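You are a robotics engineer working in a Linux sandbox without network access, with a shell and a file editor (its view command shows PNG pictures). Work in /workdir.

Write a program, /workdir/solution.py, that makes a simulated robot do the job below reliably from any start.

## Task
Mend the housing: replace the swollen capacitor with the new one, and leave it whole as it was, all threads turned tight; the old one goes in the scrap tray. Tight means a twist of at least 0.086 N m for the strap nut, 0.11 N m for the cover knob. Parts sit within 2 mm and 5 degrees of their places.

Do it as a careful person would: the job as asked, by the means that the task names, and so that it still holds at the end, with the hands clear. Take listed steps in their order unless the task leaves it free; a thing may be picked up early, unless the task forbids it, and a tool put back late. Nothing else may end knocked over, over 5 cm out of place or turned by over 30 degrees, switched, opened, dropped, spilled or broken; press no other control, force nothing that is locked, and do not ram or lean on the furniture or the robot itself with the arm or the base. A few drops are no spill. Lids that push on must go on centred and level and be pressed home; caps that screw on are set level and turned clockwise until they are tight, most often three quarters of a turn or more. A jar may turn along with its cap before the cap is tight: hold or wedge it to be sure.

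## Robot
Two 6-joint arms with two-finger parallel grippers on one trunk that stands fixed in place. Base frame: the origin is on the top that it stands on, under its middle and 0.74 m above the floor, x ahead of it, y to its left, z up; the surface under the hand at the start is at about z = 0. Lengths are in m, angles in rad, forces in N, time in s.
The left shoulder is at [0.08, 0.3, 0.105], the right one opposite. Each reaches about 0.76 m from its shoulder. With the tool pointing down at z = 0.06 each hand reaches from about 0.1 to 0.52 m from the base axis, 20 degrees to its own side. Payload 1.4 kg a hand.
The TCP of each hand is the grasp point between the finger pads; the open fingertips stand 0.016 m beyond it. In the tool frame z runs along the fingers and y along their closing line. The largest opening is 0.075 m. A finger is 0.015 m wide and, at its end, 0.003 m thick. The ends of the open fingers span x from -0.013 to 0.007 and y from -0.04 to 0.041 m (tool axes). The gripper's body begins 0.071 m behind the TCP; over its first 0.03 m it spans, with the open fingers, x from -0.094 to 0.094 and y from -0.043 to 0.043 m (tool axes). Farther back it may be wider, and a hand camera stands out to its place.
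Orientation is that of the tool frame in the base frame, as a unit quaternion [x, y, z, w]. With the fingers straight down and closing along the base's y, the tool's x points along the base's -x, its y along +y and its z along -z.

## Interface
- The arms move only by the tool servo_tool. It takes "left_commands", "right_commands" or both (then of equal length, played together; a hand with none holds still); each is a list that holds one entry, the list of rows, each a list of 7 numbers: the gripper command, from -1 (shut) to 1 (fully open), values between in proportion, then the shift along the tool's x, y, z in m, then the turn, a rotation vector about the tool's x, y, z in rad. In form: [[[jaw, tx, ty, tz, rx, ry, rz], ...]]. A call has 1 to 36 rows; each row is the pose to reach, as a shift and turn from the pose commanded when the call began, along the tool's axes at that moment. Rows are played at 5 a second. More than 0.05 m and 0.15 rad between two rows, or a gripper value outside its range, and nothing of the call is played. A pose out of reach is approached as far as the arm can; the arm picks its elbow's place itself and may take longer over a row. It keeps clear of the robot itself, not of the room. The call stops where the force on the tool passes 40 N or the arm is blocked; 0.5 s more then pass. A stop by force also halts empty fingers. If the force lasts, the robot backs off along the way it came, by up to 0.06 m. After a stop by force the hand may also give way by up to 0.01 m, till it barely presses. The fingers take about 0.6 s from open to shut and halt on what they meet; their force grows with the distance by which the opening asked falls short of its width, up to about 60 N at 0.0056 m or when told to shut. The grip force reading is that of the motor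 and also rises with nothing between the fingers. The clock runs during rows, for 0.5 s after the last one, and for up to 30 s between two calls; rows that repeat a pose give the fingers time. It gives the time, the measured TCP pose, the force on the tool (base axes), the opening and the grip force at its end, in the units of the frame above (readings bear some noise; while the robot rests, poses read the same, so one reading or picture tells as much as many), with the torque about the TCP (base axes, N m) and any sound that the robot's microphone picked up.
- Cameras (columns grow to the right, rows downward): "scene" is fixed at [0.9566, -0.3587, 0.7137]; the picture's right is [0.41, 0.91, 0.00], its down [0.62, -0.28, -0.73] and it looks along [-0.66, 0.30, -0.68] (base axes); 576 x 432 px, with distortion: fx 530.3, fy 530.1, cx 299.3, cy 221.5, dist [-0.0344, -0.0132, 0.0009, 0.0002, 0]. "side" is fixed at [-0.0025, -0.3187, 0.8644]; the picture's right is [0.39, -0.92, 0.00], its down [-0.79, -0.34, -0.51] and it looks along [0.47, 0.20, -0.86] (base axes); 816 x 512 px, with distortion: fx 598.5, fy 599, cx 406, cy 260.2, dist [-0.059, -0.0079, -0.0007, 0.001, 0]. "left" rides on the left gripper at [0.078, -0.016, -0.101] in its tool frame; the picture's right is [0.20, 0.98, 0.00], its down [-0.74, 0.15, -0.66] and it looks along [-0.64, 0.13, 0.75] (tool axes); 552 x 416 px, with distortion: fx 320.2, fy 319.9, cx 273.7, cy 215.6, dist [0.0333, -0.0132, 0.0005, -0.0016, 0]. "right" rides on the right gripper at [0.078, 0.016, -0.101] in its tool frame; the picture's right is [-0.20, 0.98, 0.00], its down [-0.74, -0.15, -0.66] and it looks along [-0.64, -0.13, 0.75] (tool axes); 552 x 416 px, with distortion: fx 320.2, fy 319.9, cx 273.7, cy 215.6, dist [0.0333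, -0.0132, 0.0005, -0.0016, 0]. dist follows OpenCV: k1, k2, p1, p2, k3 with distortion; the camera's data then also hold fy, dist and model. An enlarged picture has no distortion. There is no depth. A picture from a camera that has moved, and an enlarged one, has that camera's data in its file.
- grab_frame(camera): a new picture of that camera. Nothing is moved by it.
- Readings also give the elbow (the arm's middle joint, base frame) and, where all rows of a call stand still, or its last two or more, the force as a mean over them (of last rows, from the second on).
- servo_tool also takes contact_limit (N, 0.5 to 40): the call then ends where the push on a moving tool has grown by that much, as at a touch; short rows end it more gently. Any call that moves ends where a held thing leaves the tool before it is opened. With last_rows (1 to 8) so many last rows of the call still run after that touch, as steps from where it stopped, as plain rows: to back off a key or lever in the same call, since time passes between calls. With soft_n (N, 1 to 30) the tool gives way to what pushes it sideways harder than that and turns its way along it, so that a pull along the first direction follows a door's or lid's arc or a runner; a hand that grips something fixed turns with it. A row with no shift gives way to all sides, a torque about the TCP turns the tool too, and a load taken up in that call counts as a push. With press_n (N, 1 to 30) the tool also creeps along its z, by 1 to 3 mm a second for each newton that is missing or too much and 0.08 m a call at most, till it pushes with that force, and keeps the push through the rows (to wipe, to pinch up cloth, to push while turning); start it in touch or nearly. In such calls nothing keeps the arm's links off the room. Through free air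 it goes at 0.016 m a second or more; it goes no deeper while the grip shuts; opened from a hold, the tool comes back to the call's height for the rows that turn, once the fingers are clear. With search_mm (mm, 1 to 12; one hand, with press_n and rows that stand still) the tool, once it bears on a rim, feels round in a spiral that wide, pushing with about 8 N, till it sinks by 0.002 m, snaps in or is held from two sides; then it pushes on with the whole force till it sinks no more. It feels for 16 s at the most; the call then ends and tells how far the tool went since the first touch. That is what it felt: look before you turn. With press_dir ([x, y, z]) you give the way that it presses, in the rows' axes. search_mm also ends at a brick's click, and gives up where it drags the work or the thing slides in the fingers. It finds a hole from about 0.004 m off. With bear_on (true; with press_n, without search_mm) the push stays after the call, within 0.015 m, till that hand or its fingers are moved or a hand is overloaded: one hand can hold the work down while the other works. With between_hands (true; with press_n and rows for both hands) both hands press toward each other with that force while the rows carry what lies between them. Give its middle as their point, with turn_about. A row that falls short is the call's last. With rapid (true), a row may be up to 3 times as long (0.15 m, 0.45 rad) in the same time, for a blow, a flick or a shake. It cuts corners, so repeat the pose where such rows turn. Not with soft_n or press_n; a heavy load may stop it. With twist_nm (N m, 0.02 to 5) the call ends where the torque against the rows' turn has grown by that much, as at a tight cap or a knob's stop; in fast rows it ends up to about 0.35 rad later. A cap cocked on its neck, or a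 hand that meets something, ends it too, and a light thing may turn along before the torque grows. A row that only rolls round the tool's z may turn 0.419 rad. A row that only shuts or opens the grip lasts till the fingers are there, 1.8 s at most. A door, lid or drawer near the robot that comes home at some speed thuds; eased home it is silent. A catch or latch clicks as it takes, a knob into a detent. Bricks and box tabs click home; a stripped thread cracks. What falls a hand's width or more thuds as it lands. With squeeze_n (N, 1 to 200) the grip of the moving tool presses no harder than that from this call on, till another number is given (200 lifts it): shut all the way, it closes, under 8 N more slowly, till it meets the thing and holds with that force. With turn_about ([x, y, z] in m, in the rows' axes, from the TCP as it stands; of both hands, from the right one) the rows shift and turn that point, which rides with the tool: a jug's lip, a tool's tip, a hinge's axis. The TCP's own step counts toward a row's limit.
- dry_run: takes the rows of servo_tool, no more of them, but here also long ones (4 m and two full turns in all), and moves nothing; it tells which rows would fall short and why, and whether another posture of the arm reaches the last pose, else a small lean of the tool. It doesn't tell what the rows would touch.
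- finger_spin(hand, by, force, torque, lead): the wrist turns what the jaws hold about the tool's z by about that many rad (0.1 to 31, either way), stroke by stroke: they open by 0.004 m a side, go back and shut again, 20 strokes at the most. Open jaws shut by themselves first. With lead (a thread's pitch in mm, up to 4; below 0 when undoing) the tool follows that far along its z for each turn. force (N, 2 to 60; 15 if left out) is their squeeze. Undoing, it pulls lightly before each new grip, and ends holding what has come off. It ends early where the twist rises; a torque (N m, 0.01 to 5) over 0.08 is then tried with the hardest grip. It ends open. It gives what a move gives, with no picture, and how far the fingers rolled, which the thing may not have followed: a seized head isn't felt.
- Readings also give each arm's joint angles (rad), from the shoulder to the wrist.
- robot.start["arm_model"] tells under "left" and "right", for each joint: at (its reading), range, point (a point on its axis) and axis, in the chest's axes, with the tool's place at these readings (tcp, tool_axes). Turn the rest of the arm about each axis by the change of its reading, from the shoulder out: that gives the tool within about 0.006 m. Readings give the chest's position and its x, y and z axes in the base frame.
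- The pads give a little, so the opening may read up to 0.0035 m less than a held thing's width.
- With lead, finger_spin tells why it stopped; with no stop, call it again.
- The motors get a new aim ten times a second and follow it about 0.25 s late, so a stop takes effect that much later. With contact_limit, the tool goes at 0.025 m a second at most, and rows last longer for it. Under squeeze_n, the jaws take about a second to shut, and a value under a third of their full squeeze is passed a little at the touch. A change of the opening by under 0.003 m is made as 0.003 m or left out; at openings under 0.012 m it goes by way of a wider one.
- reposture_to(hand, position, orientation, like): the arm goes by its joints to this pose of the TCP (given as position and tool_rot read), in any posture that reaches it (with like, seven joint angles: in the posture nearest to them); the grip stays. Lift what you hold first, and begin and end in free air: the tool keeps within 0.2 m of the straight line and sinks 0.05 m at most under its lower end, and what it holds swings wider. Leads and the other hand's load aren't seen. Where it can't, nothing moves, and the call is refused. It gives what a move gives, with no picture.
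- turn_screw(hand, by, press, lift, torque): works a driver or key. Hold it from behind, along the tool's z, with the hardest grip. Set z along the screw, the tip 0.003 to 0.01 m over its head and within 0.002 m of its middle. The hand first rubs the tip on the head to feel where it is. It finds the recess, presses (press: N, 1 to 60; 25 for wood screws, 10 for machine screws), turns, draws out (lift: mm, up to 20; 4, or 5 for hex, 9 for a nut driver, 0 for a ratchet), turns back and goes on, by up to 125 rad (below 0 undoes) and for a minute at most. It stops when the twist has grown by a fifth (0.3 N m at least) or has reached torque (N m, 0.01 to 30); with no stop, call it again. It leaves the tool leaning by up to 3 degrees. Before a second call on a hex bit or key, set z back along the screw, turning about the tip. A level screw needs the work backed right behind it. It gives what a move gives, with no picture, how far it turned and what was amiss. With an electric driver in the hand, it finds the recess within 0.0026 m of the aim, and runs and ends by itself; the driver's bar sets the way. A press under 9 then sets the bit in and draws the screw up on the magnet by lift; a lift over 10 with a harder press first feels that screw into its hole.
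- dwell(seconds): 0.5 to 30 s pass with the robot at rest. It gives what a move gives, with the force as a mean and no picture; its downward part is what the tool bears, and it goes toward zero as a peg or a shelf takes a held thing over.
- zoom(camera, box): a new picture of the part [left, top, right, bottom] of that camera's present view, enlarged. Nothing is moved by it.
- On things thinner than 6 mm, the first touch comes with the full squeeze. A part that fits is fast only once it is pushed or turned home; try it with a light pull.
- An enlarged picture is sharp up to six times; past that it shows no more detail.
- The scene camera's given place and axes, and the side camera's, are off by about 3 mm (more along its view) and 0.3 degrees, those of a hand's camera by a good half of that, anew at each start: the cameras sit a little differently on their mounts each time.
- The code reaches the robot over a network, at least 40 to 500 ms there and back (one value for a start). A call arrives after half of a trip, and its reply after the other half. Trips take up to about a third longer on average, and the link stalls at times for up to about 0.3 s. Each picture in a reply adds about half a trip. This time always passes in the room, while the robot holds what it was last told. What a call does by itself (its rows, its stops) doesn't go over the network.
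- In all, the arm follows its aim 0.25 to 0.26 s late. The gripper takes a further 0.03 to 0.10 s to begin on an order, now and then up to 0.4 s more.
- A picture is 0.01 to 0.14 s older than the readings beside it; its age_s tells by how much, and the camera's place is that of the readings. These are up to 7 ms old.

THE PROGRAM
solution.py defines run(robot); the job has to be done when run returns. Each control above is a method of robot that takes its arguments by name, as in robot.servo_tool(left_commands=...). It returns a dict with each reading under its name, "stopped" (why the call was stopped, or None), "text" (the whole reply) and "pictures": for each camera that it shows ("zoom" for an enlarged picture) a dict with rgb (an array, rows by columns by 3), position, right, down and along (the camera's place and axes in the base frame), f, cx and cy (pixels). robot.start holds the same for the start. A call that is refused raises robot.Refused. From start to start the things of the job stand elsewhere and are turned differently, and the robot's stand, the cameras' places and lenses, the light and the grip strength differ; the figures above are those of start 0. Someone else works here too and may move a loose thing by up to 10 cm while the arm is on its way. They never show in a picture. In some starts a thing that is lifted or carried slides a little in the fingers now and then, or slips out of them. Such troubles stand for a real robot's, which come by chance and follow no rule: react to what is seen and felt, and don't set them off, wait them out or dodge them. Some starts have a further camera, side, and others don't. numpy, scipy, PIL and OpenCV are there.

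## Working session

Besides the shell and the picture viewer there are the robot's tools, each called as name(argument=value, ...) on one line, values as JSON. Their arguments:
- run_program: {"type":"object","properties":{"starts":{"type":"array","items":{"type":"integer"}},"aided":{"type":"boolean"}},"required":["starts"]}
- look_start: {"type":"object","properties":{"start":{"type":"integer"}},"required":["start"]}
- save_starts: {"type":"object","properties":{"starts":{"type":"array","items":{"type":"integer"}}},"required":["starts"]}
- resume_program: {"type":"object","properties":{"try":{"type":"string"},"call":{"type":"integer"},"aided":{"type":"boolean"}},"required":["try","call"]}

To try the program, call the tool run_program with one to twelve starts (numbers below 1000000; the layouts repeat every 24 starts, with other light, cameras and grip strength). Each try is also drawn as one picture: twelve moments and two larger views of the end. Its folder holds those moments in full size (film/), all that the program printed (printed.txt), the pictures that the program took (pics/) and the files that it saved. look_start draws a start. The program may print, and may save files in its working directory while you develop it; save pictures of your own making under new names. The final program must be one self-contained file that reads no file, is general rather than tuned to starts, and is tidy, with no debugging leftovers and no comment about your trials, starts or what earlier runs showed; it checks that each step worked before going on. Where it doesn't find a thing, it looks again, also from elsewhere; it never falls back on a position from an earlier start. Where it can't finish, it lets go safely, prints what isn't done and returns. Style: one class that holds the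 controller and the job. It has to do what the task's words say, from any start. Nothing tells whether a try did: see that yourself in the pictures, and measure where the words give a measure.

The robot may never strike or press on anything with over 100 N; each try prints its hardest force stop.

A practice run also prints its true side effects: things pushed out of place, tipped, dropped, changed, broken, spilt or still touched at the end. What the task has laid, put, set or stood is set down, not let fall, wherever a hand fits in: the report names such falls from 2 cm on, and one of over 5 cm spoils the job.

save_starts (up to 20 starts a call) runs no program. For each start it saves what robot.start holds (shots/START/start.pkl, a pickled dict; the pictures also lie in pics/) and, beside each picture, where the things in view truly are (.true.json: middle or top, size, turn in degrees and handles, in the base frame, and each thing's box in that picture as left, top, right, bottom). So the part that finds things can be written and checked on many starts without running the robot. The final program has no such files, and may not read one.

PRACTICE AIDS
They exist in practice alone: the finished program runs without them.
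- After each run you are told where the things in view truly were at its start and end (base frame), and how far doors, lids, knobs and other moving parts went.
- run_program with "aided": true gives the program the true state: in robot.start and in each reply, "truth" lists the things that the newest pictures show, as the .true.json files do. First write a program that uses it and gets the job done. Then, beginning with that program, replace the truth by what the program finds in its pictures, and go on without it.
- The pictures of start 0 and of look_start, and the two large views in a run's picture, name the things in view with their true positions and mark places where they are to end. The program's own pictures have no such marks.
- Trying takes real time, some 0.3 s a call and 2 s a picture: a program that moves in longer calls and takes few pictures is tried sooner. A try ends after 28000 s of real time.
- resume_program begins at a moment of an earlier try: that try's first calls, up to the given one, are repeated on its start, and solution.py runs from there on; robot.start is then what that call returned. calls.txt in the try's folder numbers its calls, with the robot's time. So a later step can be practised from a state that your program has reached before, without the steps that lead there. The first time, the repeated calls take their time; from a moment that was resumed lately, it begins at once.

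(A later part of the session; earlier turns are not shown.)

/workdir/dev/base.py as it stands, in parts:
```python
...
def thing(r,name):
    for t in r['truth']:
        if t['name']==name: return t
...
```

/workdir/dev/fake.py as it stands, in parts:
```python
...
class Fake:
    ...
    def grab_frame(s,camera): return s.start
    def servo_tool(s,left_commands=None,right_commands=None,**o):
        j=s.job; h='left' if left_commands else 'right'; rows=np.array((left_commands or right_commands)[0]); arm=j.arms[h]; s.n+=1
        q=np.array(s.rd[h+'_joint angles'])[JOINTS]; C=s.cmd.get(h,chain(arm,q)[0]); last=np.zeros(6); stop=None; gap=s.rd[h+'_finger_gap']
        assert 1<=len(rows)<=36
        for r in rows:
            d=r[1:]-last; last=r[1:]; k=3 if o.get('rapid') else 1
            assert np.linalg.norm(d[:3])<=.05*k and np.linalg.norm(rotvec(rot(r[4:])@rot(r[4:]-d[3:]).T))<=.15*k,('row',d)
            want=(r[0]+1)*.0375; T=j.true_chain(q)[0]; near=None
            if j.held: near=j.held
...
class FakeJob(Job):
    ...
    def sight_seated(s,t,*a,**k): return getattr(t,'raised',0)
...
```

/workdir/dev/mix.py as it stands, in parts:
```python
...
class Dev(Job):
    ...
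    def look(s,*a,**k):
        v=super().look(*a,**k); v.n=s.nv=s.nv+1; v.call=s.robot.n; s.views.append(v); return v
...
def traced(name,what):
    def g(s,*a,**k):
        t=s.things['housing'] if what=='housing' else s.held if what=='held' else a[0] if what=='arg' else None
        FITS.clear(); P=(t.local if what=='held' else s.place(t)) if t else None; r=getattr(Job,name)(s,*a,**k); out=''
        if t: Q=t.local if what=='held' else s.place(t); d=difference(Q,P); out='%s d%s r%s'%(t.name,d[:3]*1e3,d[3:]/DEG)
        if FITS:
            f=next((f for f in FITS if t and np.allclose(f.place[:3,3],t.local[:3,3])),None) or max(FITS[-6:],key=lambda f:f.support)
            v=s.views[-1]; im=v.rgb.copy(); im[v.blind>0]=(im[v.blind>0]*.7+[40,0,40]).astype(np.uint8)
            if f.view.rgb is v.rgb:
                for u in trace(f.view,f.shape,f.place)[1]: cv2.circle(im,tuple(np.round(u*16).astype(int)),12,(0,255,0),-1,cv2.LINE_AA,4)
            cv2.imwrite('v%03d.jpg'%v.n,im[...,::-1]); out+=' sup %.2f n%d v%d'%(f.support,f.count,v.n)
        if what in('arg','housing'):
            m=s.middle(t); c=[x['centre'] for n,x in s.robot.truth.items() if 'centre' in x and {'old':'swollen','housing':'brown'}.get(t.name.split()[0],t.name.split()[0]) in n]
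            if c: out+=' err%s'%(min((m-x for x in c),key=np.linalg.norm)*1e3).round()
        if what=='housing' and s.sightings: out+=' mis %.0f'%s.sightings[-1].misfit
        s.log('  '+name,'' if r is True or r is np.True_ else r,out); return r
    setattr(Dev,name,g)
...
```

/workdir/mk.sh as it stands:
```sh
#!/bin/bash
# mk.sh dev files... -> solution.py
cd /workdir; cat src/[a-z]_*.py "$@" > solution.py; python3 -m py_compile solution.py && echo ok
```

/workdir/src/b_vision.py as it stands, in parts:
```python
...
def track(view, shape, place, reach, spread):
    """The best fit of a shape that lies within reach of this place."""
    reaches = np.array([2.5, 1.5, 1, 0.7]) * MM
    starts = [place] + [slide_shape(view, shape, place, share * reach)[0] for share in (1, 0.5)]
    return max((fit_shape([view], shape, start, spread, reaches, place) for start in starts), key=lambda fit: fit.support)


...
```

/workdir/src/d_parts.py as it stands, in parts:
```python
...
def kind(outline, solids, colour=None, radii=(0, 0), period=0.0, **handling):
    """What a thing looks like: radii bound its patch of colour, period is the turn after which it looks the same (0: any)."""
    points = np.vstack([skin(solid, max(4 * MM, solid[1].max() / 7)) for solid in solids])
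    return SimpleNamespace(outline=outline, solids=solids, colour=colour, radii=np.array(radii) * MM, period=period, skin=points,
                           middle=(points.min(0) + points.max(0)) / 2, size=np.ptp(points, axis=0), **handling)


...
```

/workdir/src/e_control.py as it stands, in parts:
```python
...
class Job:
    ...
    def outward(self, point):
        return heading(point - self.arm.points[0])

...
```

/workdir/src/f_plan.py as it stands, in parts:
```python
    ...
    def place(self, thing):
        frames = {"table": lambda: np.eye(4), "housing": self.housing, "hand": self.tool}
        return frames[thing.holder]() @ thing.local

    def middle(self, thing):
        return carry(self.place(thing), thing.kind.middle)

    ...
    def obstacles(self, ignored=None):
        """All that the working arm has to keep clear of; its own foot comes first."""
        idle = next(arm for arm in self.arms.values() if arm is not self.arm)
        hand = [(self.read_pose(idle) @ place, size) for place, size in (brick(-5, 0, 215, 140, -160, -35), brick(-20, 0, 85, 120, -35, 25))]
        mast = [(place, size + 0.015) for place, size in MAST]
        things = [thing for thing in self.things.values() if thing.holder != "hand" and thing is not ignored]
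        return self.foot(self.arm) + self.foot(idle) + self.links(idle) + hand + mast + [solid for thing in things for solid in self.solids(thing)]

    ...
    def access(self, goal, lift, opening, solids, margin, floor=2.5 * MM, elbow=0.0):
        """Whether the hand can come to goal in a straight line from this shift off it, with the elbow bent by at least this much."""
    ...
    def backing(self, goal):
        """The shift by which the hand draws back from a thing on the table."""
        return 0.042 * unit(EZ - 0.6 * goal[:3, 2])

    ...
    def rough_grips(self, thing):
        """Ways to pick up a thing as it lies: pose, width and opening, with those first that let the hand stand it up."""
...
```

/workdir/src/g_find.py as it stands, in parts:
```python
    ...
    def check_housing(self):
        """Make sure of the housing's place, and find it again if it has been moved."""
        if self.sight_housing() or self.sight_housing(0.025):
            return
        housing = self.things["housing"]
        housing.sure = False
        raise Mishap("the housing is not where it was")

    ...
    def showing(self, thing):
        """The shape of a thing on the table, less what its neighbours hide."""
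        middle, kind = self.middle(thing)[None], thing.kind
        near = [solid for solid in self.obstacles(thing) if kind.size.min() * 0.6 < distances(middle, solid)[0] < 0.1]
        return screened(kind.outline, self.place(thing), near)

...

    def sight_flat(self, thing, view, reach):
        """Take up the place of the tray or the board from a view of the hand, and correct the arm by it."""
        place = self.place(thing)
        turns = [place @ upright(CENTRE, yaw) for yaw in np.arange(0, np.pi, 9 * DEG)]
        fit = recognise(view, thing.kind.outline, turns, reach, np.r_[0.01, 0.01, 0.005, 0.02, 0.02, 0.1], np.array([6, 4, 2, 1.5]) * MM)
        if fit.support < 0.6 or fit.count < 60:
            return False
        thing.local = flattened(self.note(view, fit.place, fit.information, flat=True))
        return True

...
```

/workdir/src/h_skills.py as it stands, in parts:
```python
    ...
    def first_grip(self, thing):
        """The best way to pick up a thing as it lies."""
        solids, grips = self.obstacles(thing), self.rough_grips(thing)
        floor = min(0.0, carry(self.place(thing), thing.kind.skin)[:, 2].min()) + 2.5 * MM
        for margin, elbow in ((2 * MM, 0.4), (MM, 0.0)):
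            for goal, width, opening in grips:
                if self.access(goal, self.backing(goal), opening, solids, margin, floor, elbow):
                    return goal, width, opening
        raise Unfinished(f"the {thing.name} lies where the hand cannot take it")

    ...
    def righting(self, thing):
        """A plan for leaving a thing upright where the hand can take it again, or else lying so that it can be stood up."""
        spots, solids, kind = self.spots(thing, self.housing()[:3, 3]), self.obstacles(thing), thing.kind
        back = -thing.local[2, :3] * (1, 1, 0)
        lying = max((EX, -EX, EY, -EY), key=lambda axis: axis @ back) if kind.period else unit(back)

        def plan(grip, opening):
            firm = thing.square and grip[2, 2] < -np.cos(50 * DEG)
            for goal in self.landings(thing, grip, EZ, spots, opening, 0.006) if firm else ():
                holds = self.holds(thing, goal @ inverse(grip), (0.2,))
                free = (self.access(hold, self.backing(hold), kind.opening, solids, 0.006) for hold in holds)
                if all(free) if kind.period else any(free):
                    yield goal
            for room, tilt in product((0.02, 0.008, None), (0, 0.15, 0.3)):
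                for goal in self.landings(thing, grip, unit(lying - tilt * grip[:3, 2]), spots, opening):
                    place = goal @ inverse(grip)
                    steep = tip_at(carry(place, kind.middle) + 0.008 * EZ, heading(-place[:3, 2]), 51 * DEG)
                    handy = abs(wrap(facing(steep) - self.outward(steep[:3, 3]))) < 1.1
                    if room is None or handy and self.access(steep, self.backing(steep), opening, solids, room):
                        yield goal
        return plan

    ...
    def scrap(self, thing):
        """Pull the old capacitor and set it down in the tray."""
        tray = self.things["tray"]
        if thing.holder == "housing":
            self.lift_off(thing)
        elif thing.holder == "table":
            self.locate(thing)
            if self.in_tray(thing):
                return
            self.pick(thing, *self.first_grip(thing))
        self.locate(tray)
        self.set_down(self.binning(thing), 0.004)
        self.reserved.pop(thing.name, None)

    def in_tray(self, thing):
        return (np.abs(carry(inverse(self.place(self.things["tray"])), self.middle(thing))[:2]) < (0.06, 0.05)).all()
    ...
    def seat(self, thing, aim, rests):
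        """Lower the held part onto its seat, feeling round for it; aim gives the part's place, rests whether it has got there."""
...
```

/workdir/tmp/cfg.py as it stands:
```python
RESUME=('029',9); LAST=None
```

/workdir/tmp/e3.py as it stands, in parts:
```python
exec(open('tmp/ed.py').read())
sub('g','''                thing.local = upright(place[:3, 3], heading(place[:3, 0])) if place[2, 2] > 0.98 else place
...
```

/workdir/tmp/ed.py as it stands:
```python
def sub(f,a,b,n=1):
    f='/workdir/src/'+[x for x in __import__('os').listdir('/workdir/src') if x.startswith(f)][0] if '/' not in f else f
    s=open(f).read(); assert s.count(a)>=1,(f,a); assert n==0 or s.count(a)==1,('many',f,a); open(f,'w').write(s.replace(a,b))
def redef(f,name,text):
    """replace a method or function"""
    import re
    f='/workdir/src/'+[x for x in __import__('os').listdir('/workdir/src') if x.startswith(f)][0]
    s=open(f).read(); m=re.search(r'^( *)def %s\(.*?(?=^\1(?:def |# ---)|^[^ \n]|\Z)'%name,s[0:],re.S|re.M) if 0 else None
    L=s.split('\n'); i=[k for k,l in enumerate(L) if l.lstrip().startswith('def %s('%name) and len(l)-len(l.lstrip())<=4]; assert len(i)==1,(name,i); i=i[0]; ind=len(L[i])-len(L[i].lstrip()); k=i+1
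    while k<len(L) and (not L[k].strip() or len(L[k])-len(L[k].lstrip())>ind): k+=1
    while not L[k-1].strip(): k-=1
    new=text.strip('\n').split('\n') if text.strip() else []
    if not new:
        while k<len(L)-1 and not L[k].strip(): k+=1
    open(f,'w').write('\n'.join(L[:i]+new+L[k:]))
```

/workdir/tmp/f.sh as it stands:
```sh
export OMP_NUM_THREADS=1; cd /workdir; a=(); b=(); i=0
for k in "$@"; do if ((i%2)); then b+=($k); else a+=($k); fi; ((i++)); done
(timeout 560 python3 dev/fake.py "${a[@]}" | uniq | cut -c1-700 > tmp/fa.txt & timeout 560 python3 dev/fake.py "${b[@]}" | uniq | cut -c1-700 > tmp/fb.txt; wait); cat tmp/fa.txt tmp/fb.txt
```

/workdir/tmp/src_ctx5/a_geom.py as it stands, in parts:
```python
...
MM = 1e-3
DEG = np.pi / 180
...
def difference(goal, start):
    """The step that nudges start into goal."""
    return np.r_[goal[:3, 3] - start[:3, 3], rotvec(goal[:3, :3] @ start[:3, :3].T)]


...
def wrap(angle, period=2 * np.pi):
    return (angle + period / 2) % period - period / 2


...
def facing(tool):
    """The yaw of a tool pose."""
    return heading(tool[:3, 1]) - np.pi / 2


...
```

```bash
cd /workdir; python3 - <<'E'
exec(open('tmp/ed.py').read())
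sub('h','solids, grips = self.obstacles(thing), self.rough_grips(thing)','solids, grips = self.obstacles(), self.rough_grips(thing)')
sub('/workdir/dev/fake.py','    def servo_tool(','    def dwell(s,seconds): return s.rd\n    def servo_tool(')
E
time bash tmp/f.sh 6 19 17 12 8 2 7 1
```

```text
6 r OK | sim 998 calls 399 cpu 70 | [r706 l58 ro8 s143 o67] new>r231L102 [r247 l6 ro-59 s96 o53] new>r340L90 [r309 l51 ro-17 s39 o54] new>r246 ob:0.22/3.7 kno>r351 cov>r420  1:0.22/3.7 nut>r310  2:0.22/3.7 nut>r277 str>r222 old>r197
  at prepare prepare>stand_up the new capacitor does not stay upright
17 r UNFINISHED mishap | sim 140 calls 82 cpu 27 | [r647 l45 ro-15 s94 o53] new>r258L90 [r228 l51 ro-19 s39 o36] new>r257L90 [r229 l51 ro30 s39 o36] new>r257L90 [r229 l51 ro30 s39 o36] new>r257L90 [r229 l51 ro30 s39 o36] new>r257L90 [r229 l51 ro30 s39 o36] new>r257L90
8 l OK | sim 953 calls 369 cpu 45 | [r203 l56 ro-45 s41 o54] new>r234 ob:0.22/3.7 kno>r354 cov>r380  1:0.22/3.7 nut>r309  2:0.22/3.7 nut>r228 str>r405 old>r553L17
  at prepare prepare>stand_up the new capacitor does not stay upright
7 r UNFINISHED mishap | sim 138 calls 80 cpu 31 | [r659 l53 ro33 s96 o56] new>r259L90 [r228 l51 ro-14 s39 o36] new>r257L90 [r229 l51 ro30 s39 o36] new>r257L90 [r229 l51 ro30 s39 o36] new>r257L90 [r229 l51 ro30 s39 o36] new>r257L90 [r229 l51 ro30 s39 o36] new>r257L90
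  at prepare prepare>stand_up the new capacitor does not stay upright
19 r UNFINISHED mishap | sim 135 calls 79 cpu 32 | [r660 l50 ro2 s82 o53] new>r194L90 [r171 l51 ro-48 s39 o36] new>r259L90 [r231 l51 ro30 s39 o36] new>r259L90 [r231 l51 ro30 s39 o36] new>r259L90 [r231 l51 ro30 s39 o36] new>r259L90 [r231 l51 ro30 s39 o36] new>r259L90
12 l OK | sim 972 calls 390 cpu 51 | [r555 l28 ro18 s90 o53] new>r228L90 [r201 l51 ro-35 s39 o54] new>r400 ob:0.22/3.7 kno>r358 cov>r227  1:0.22/3.7 nut>r315  2:0.22/3.7 nut>r356 str>r221 old>r192
2 r OK | sim 985 calls 394 cpu 40 | [r617 l36 ro-21 s100 o53] new>r190L92 [r174 l53 ro64 s39 o54] new>r360 ob:0.22/3.7 kno>r241 cov>r358  1:0.22/3.7 nut>r297  2:0.22/3.7 nut>r378 str>r409 old>r223
1 l OK | sim 982 calls 393 cpu 41 | [r241 l0 ro-91 s90 o54] new>r255L90 [r237 l51 ro-60 s39 o54] new>r244 ob:0.22/3.7 kno>r362 cov>r241  1:0.22/3.7 nut>r373  2:0.22/3.7 nut>r301 str>r405 old>r603L26
real	2m53.647s
user	5m34.283s
sys	0m1.148s
```

```bash
cd /workdir; python3 - <<'E'
exec(open('tmp/ed.py').read())
sub('h','''        back = -thing.local[2, :3] * (1, 1, 0)
''','''        up = self.place(thing)[2, :3]
        back = (up if abs(up[2]) < 0.7 else -thing.local[2, :3]) * (1, 1, 0)
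''')
sub('h','''                free = (self.access(hold, self.backing(hold), kind.opening, solids, 0.006) for hold in holds)
                if all(free) if kind.period else any(free):
''','''                if any(abs(wrap(facing(hold) - self.outward(hold[:3, 3]))) < 1.75
                       and self.access(hold, self.backing(hold), kind.opening, solids, 0.008) for hold in holds):
''')
E
bash tmp/f.sh 19 17 7 23 | cut -c1-300; rm -f tmp/cfg.py; ./mk.sh dev/mix.py
```

```text
19 r OK | sim 981 calls 388 cpu 34 | [r660 l50 ro2 s82 o53] new>r256L90 [r229 l51 ro-35 s39 o54] new>r243 ob:0.22/3.7 kno>r240 cov>r372  1:0.22/3.7 nut>r286  2:0.22/3.7 nut>r357 str>r183 old>r257
7 r OK | sim 980 calls 386 cpu 38 | [r659 l53 ro33 s96 o56] new>r258L90 [r229 l51 ro25 s39 o54] new>r241 ob:0.22/3.7 kno>r249 cov>r359  1:0.22/3.7 nut>r292  2:0.22/3.7 nut>r357 str>r199 old>r224
17 r OK | sim 974 calls 392 cpu 36 | [r647 l45 ro-15 s94 o53] new>r309L90 [r294 l51 ro64 s39 o54] new>r240 ob:0.22/3.7 kno>r335 cov>r357  1:0.22/3.7 nut>r361  2:0.22/3.7 nut>r254 str>r221 old>r207
23 r OK | sim 964 calls 386 cpu 36 | [r667 l58 ro32 s92 o53] new>r456L90 [r429 l51 ro33 s39 o54] new>r360 ob:0.22/3.7 kno>r374 cov>r345  1:0.22/3.7 nut>r241  2:0.22/3.7 nut>r311 str>r185 old>r215
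ok
```

```bash
cd /workdir; python3 - <<'E'
exec(open('tmp/ed.py').read())
sub('g','    def sight_flat(','''    def sight_seated(self, thing):
        """How far a part that has been fitted stands above its seat."""
        self.check_housing()
        kind, place = thing.kind, self.place(thing)
        view = self.look(self.middle(thing), kind.size.max() * 0.6 + 0.012)
        fit = track(view, self.showing(thing), place, 0.006, np.r_[0.3 * MM, 0.3 * MM, 4 * MM, 0.02, 0.02, 0.02])
        return (difference(fit.place, place) / np.r_[[MM] * 3, [DEG] * 3]).round(1)

    def sight_flat(''')
sub('h','''        self.reserved.pop(thing.name, None)

    # ----''','''        self.sight_seated(thing)
        self.reserved.pop(thing.name, None)

    # ----''')
sub('/workdir/dev/mix.py',"'' if r is True or r is np.True_ else r","'' if r is True or r is np.True_ else str(r)")
E
./mk.sh dev/mix.py
```

```text
ok
```

run_program(starts=[6,19,17,1,11,20,7,3], aided=true)

```text
start 6: the simulator could not run this start; take another

start 19: the program ran to its end; ended at 512 s after 274 calls; force stops 1, the hardest at 40 N; side effects: none; picture: runs/032_start19/film.png
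truly, at the start (base frame, m): brown switch housing middle [0.405, -0.245, 0.049], turned 20.0 degrees; housing cover middle [0.405, -0.245, 0.052], turned 20.0 degrees; new capacitor middle [0.712, -0.16, 0.014], turned -166.0 degrees; cover knob middle [0.405, -0.245, 0.097], turned 20.0 degrees; scrap top [0.209, -0.091, 0.004], turned -27.0 degrees; switch housing leaflet middle [0.467, 0.148, 0.133], turned 13.0 degrees; scrap tray middle [0.209, -0.091, 0.015], turned -27.0 degrees; spares board middle [0.657, -0.094, 0.01], turned 16.0 degrees
truly, at the end (base frame, m): brown switch housing middle [0.408, -0.232, 0.049], turned 32.0 degrees; capacitor strap middle [0.424, -0.259, 0.062], turned 32.0 degrees; housing cover middle [0.375, -0.099, 0.036], turned 46.0 degrees; new capacitor middle [0.309, -0.306, 0.01], turned -125.0 degrees; strap nut middle [0.343, -0.328, 0.006], turned 80.0 degrees; strap nut middle [0.451, -0.242, 0.065], turned 134.0 degrees; cover knob middle [0.283, -0.207, 0.009], turned 99.0 degrees; swollen capacitor middle [0.424, -0.258, 0.037], turned 33.0 degrees; scrap top [0.209, -0.091, 0.004], turned -27.0 degrees; switch housing leaflet middle [0.467, 0.148, 0.133], turned 13.0 degrees; scrap tray middle [0.209, -0.091, 0.015], turned -27.0 degrees
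Trying again: a move was cut short: stopped in row 1 (right hand): the force on the tool passed its limit at 40 N (the readings are from after the stop); the commanded pose is now the measured one.
Trying again: the fingers missed the nut 2.
Trying again: the fingers missed the nut 2.
Trying again: the housing is not where it was.
Trying again: the housing is not where it was.
Trying again: the housing is not where it was.
Trying again: the housing is not where it was.
Stopped: the housing is not where it was. Not done: take the nut 2 off; take the strap off; put the old capacitor in the tray; fit the new capacitor; fit the strap; fit the nut 2; fit the nut 1; fit the cover; fit the knob; clear the hands.

start 17: the simulator could not run this start; take another

start 1: the program ran to its end; ended at 1209 s after 562 calls; force stops 0; side effects: none; picture: runs/032_start1/film.png
truly, at the start (base frame, m): brown switch housing middle [0.389, 0.142, 0.049], turned 165.0 degrees; housing cover middle [0.389, 0.142, 0.052], turned 165.0 degrees; new capacitor middle [0.177, 0.089, 0.021], turned 120.0 degrees; cover knob middle [0.389, 0.142, 0.097], turned 165.0 degrees; scrap top [0.641, 0.111, 0.004], turned 171.0 degrees; switch housing leaflet middle [0.493, -0.099, 0.133], turned 179.0 degrees; scrap tray middle [0.641, 0.111, 0.015], turned 171.0 degrees; spares board middle [0.187, 0.046, 0.01], turned -158.0 degrees
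truly, at the end (base frame, m): brown switch housing middle [0.39, 0.142, 0.049], turned 165.0 degrees; capacitor strap middle [0.398, 0.173, 0.062], turned 165.0 degrees; housing cover middle [0.39, 0.143, 0.052], turned 168.0 degrees; new capacitor middle [0.398, 0.172, 0.037], turned 165.0 degrees; strap nut middle [0.428, 0.164, 0.064], turned 48.0 degrees; cover knob middle [0.39, 0.142, 0.104], turned 93.0 degrees; swollen capacitor middle [0.623, 0.112, 0.014], turned -109.0 degrees; scrap top [0.641, 0.111, 0.004], turned 171.0 degrees; switch housing leaflet middle [0.493, -0.099, 0.133], turned 179.0 degrees; spares board middle [0.187, 0.046, 0.01], turned -158.0 degrees; scrap tray middle [0.641, 0.111, 0.015], turned 171.0 degrees
Trying again: the old capacitor does not come off.
Trying again: there is no clear way for the arm.
Trying again: there is no clear way for the arm.
Trying again: there is no clear way for the arm.
Trying again: there is no clear way for the arm.
Trying again: there is no clear way for the arm.
Trying again: there is no clear way for the arm.
Stopped: there is no clear way for the arm. Not done: fit the knob; clear the hands.

start 11: the program ran to its end; ended at 728 s after 354 calls; force stops 0; side effects: none; picture: runs/032_start11/film.png
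truly, at the start (base frame, m): brown switch housing middle [0.22, -0.014, 0.049], turned -82.0 degrees; housing cover middle [0.22, -0.014, 0.052], turned -82.0 degrees; new capacitor middle [0.278, -0.196, 0.021], turned 25.0 degrees; cover knob middle [0.22, -0.014, 0.097], turned -82.0 degrees; scrap top [0.248, 0.389, 0.004], turned -89.0 degrees; scrap tray middle [0.248, 0.389, 0.015], turned -89.0 degrees; spares board middle [0.232, -0.196, 0.01], turned -93.0 degrees; switch housing leaflet middle [0.445, 0.042, 0.133], turned -85.0 degrees; teal t-shirt middle [0.26, -0.621, 0.002], its own corners (two of the hem, then the upper outer ends) [[0.078, -0.881, 0.002], [0.442, -0.881, 0.003], [0.534, -0.494, 0.003], [-0.014, -0.494, 0.003]], the middle of its top edge [0.26, -0.397, 0.002], 100% lying open
truly, at the end (base frame, m): brown switch housing middle [0.219, -0.014, 0.049], turned -82.0 degrees; capacitor strap middle [-0.011, -0.097, 0.007], turned -91.0 degrees; housing cover middle [0.226, 0.141, 0.036], turned -63.0 degrees; new capacitor middle [0.189, -0.019, 0.037], turned -82.0 degrees; strap nut middle [0.285, 0.064, 0.006], turned -48.0 degrees; strap nut middle [0.136, -0.079, 0.006], turned -64.0 degrees; cover knob middle [0.097, -0.05, 0.009], turned -34.0 degrees; swollen capacitor middle [0.243, 0.388, 0.023], turned -66.0 degrees; scrap top [0.248, 0.389, 0.004], turned -89.0 degrees; spares board middle [0.232, -0.196, 0.01], turned -93.0 degrees; switch housing leaflet middle [0.445, 0.042, 0.133], turned -85.0 degrees; teal t-shirt middle [0.26, -0.621, 0.002], its own corners (two of the hem, then the upper outer ends) [[0.078, -0.881, 0.002], [0.442, -0.881, 0.003], [0.534, -0.494, 0.003], [-0.014, -0.494, 0.003]], the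 middle of its top edge [0.26, -0.397, 0.002], 100% lying open; scrap tray middle [0.248, 0.389, 0.015], turned -89.0 degrees
Trying again: a place is out of the arm's reach.
Trying again: the strap is not where it was.
Stopped: the strap lies where the hand cannot take it. Not done: fit the strap; fit the nut 2; fit the nut 1; fit the cover; fit the knob; clear the hands.

start 20: the simulator could not run this start; take another

start 7: the simulator could not run this start; take another

start 3: the program did not end by itself; ended at 706 s after 380 calls; force stops 0; side effects: none; picture: runs/032_start3/film.png
truly, at the start (base frame, m): brown switch housing middle [0.427, 0.221, 0.049], turned -173.0 degrees; housing cover middle [0.427, 0.221, 0.052], turned -173.0 degrees; new capacitor middle [0.121, 0.164, 0.016], turned -79.0 degrees; cover knob middle [0.427, 0.221, 0.097], turned -173.0 degrees; scrap top [0.644, 0.054, 0.004], turned 174.0 degrees; switch housing leaflet middle [0.412, -0.138, 0.133], turned 177.0 degrees; spares board middle [0.156, 0.074, 0.01], turned 170.0 degrees; scrap tray middle [0.644, 0.054, 0.015], turned 174.0 degrees
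truly, at the end (base frame, m): brown switch housing middle [0.427, 0.221, 0.049], turned -173.0 degrees; capacitor strap middle [0.255, 0.191, 0.007], turned -90.0 degrees; housing cover middle [0.321, 0.079, 0.036], turned 163.0 degrees; new capacitor middle [0.423, 0.252, 0.037], turned -173.0 degrees; strap nut middle [0.411, 0.324, 0.006], turned -120.0 degrees; strap nut middle [0.371, 0.309, 0.006], turned -118.0 degrees; cover knob middle [0.333, 0.291, 0.009], turned -77.0 degrees; swollen capacitor middle [0.644, 0.042, 0.014], turned -113.0 degrees; scrap top [0.644, 0.054, 0.004], turned 174.0 degrees; switch housing leaflet middle [0.412, -0.138, 0.133], turned 177.0 degrees; scrap tray middle [0.644, 0.054, 0.015], turned 174.0 degrees; spares board middle [0.156, 0.074, 0.01], turned 170.0 degrees
Trying again: the new capacitor is not where it was.
Trying again: the fingers missed the new capacitor.
```

```bash
cd /workdir; ls; ls runs | tail -20; wc -l src/*.py dev/mix.py; cat mk.sh; cat tmp/r.sh; nproc; free -g
```

```text
__pycache__
dev
mk.sh
pics
runs
shots
solution.py
src
start0
tmp
022_start16
023_start16
024_start16
025_start16
026_start1
026_start5
029_start0
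030_start0
031_start12
031_start19
031_start6
031_start8
032_start1
032_start11
032_start17
032_start19
032_start20
032_start3
032_start6
032_start7
   164 src/a_geom.py
   315 src/b_vision.py
   102 src/c_world.py
   232 src/d_parts.py
   273 src/e_control.py
   215 src/f_plan.py
   234 src/g_find.py
   498 src/h_skills.py
    91 dev/mix.py
  2124 total
#!/bin/bash
# mk.sh dev files... -> solution.py
cd /workdir; cat src/[a-z]_*.py "$@" > solution.py; python3 -m py_compile solution.py && echo ok
# r.sh run step [last]: build for a resume
cd /workdir; echo "RESUME=('$1',$2); LAST=${3:-None}" > tmp/cfg.py; ./mk.sh dev/mix.py tmp/cfg.py $4; grep -m1 "STEP $2 " runs/$1*/trace.txt
2
               total        used        free      shared  buff/cache   available
Mem:               3           0           2           0           0           3
Swap:              0           0           0
```

```bash
cd /workdir; cat src/a_geom.py src/c_world.py
```

```text
"""Replace the swollen capacitor in the switch housing and close the housing again."""
from contextlib import suppress
from functools import cache
from itertools import islice, product
from types import SimpleNamespace

import cv2
import numpy as np
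from scipy.sparse.csgraph import dijkstra
from scipy.spatial.transform import Rotation

MM = 1e-3
DEG = np.pi / 180
EX, EY, EZ = np.eye(3)
TIP = 0.012 * EZ  # the point between the ends of the fingers, in the tool frame
JOINTS = [0, 1, 3, 4, 5, 6]  # the readings that belong to real joints


# ------------------------------------------------------------------ geometry

def rot(vector):
    return cv2.Rodrigues(np.asarray(vector, float))[0]


def rotvec(matrix):
    return Rotation.from_matrix(matrix[:3, :3]).as_rotvec()


def pose(position=(0, 0, 0), rotation=np.eye(3)):
    matrix = np.eye(4)
    matrix[:3, :3] = rotation
    matrix[:3, 3] = position
    return matrix


def inverse(matrix):
    return pose(-matrix[:3, :3].T @ matrix[:3, 3], matrix[:3, :3].T)


def carry(matrix, points):
    return np.asarray(points, float) @ matrix[:3, :3].T + matrix[:3, 3]


def shifted(matrix, shift):
    return pose(matrix[:3, 3] + shift, matrix[:3, :3])


def nudged(matrix, step):
    """The pose shifted by step[:3] and turned about its own origin by step[3:], in base axes."""
    return pose(matrix[:3, 3] + step[:3], rot(step[3:]) @ matrix[:3, :3])


def difference(goal, start):
    """The step that nudges start into goal."""
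    return np.r_[goal[:3, 3] - start[:3, 3], rotvec(goal[:3, :3] @ start[:3, :3].T)]


def unit(vectors):
    vectors = np.asarray(vectors, float)
    return vectors / np.maximum(np.linalg.norm(vectors, axis=-1, keepdims=True), 1e-12)


def heading(vector):
    return np.arctan2(vector[1], vector[0])


def level(angle):
    return np.array([np.cos(angle), np.sin(angle), 0.0])


def wrap(angle, period=2 * np.pi):
    return (angle + period / 2) % period - period / 2


def upright(position, yaw=0.0):
    return pose(position, rot(EZ * yaw))


def flattened(place):
    """The place set upright on the table."""
    return upright(place[:3, 3] * (1, 1, 0), heading(place[:3, 0]))


def unwound(turn, before):
    """The rotation vector for the same turn that follows on from the one before."""
    return min((turn, turn - 2 * np.pi * unit(turn)), key=lambda option: np.linalg.norm(option - before))


def jaw_for(opening):
    return -1.0 if opening is None else float(np.clip(opening / 0.0375 - 1, -1, 1))


def tool_down(position, yaw, lean=0.0, toward=None):
    """A tool pose whose camera faces yaw, with the fingers leaning from the vertical toward a heading."""
    axis = level((yaw if toward is None else toward) - np.pi / 2)
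    return pose(position, rot(axis * lean) @ rot(EZ * yaw) @ np.diag([-1.0, 1.0, -1.0]))


def tip_at(point, yaw, lean=0.0):
    """The tool pose that has this point between the ends of the fingers."""
    return tool_down(point, yaw, lean) @ pose(-TIP)


def facing(tool):
    """The yaw of a tool pose."""
    return heading(tool[:3, 1]) - np.pi / 2


def raising(direction):
    """The least rotation that makes this direction point up."""
    axis = np.cross(direction, EZ)
    size = np.linalg.norm(axis)
    return rot((axis / size if size > 1e-6 else EX) * np.arctan2(size, direction[2]))


def about(point, angle):
    """A turn round the upright line through a point."""
    return upright(point, angle) @ pose(-np.asarray(point))


def corners(low, high):
    return np.array([[x, y, z] for x in (low[0], high[0]) for y in (low[1], high[1]) for z in (low[2], high[2])], float)


def chain(arm, q):
    """The tool pose, and a point on each joint axis and its direction, at joint angles q."""
    turn, shift, points, axes = np.eye(3), np.zeros(3), [], []
    for point, axis, angle in zip(arm.points, arm.axes, q - arm.at):
        points.append(turn @ point + shift)
        axes.append(turn @ axis)
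        turn = turn @ rot(axis * angle)
        shift = points[-1] - turn @ point
    return pose(shift, turn) @ arm.tool, np.array(points), np.array(axes)


def jacobian(tip, points, axes):
    return np.vstack([np.cross(axes, tip - points).T, axes.T])


def solve_joints(arm, goal, q, margin=0.03):
    """Joint angles near q that put the tool at goal, or None."""
    weight = np.array([1, 1, 1, 0.2, 0.2, 0.2])
    before = np.inf
    for count in range(40):
        tool, points, axes = chain(arm, q)
        error = difference(goal, tool) * weight
        size = np.linalg.norm(error)
        if size < 0.02 * MM:
            return q
        if count > 6 and size > 0.97 * before:
            break
        before = size
        rates = jacobian(tool[:3, 3], points, axes) * weight[:, None]
        step = np.linalg.solve(rates.T @ rates + 1e-5 * np.eye(6), rates.T @ error)
        q = np.clip(q + step / max(1, 2 * np.abs(step).max()), arm.low + margin, arm.high - margin)
    return None


def gravity_torques(tool, points, axes):
    """Roughly what the arm's own weight asks of each joint."""
    centres = np.vstack([points[0], (points[1:5] + points[2:6]) / 2, points[5] + 0.03 * tool[:3, 2]])
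    weights = -9.81 * np.array([0, 1.2, 0.9, 0.4, 0.35, 0.6])[:, None] * EZ
    return np.array([axes[j] @ np.cross(centres[j:] - points[j], weights[j:]).sum(0) for j in range(6)])



# ------------------------------------------------------------------ solids and the robot's own shape

# A solid is a pose and a size: a radius for a ball, radius and height for a cylinder, or the three sides of a box.

def drum(x, y, radius, low, high):
    return pose(np.array([x, y, (low + high) / 2]) * MM), np.array([radius, high - low]) * MM


def brick(x, y, length, width, low, high, yaw=0.0):
    return upright(np.array([x, y, (low + high) / 2]) * MM, yaw), np.array([length, width, high - low]) * MM


def grown(box, margin):
    return box[0], box[1] + 2 * margin


def distances(points, solid):
    place, size = solid
    local = (points - place[:3, 3]) @ place[:3, :3]
    if len(size) == 1:
        return np.linalg.norm(local, axis=1) - size[0]
    if len(size) == 2:
        beyond = np.c_[np.hypot(local[:, 0], local[:, 1]) - size[0], np.abs(local[:, 2]) - size[1] / 2]
    else:
        beyond = np.abs(local) - size / 2
    return np.linalg.norm(beyond.clip(0), axis=1) + beyond.max(1).clip(max=0)


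def skin(solid, spacing):
    """Points on the surface of a solid."""
    place, size = solid
    half = size / 2 if len(size) == 3 else np.r_[size[0], size[0], size[-1] / len(size)]
    grid = np.stack(np.meshgrid(*(np.linspace(-1, 1, int(2 * side / spacing) + 2) for side in half)), -1).reshape(-1, 3)
    grid = grid[np.abs(grid).max(1) == 1]
    if len(size) < 3:
        curved = grid[:, :4 - len(size)]
        curved[:] = unit(curved) * np.abs(curved).max(1, keepdims=True)
    return carry(place, grid * half)


def clearance(points, solids, horizon=0.03):
    """The least distance from these points to the solids, as far as it is under the horizon."""
    low, high = points.min(0) - horizon, points.max(0) + horizon
    least = horizon
    for place, size in solids:
        half = np.abs(place[:3, :3]) @ (size / 2 if len(size) == 3 else np.r_[size[0], size[0], size[-1] / len(size)])
        if (place[:3, 3] + half > low).all() and (place[:3, 3] - half < high).all():
            near = points[(np.abs(points - place[:3, 3]) < half + least).all(1)]
            least = min(least, distances(near, (place, size)).min(initial=least))
    return least


TABLE = brick(0, 0, 4000, 4000, -100, 0)
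MAST = [drum(0, 0, 47, 0, 90), (pose((-0.075, 0, 0.34), rot(-EY * 0.26)), np.array([0.032, 0.6]))]
LINK = 0.05  # radius of the arm's links
FINGER = [(15.9, -6, 2.5), (-15.5, -32, 8), (-38, -55, 17), (-49, -96, 22), (-66, -96, 22)]  # z, back edge and thickness in mm


def finger_solids(gap):
    """Convex pieces that cover the fingers and the slide behind them, in the tool frame."""
    pieces = [corners((-0.096, -0.06, -0.09), (-0.003, 0.06, -0.066))]
    for side in (1, -1):
        slabs = [np.array([[x * MM, side * (gap / 2 + depth * MM), z * MM] for x in (7, back) for depth in (0, thick)])
                 for z, back, thick in FINGER]
        pieces += [np.vstack(pair) for pair in zip(slabs, slabs[1:])]
    return pieces


def hand_skin(mount):
    """Points on the hand in the tool frame, each with the way in which it moves as the fingers open."""
    depths, backs, thicknesses = np.array(FINGER[::-1]).T
    levels = np.r_[np.arange(15.9, -22, -3), np.arange(-26, -64, -6)]
    finger = np.vstack([skin(brick((7 + back) / 2, thick / 2, 7 - back, thick, z, z), (3.5 if z > -22 else 8) * MM)
                        for z, back, thick in zip(levels, np.interp(levels, depths, backs), np.interp(levels, depths, thicknesses))])
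    finger = np.unique(finger, axis=0)
    stalk = np.linspace((0, 0, -0.1), mount[:3, 3] - 0.012 * mount[:3, 2], 8)
    body = np.vstack([skin(brick(-44, 0, 104, 86, -90, -62), 14 * MM), skin(drum(-44, 0, 32, -150, -90), 20 * MM),
                      skin((mount @ pose((0, 0, -0.012)), np.full(3, 0.026)), 10 * MM), stalk + 0.008 * EZ])
    return np.vstack([np.c_[finger, np.ones(len(finger))], np.c_[finger * (1, -1, 1), -np.ones(len(finger))],
                      np.c_[body, np.zeros(len(body))]])


def link_points(points):
    """Points along the arm, from above the shoulder to the wrist."""
    return np.vstack([np.linspace(points[1], points[2], 7)[2:], np.linspace(points[2], points[3], 7)[1:], points[4:]])


def finger_outline(gap):
    def shape(eye):
        parts = []
        for side in (1, -1):
            def at(x, depth, z):
                return np.array([x * MM, side * (gap / 2 + depth * MM), z * MM])
            parts.append(edge(at(6, 3.3, 11), at(6, 7.7, -13), side * EY, 1))
            parts.append(edge(at(5, 0.3, 15.9), at(5, 1.7, 15.9), EZ, 1, 0.4 * MM))
            if side * eye[1] < gap / 2 - 6 * MM:
                parts.append(edge(at(-7.9, 0, 12), at(-27.1, 0.5, -10), -side * EY, 1))
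                parts.append(edge(at(4, 0, 14.6), at(-2.5, 0, 14.6), -side * EY, 1))
        return np.vstack(parts)
    return shape
```

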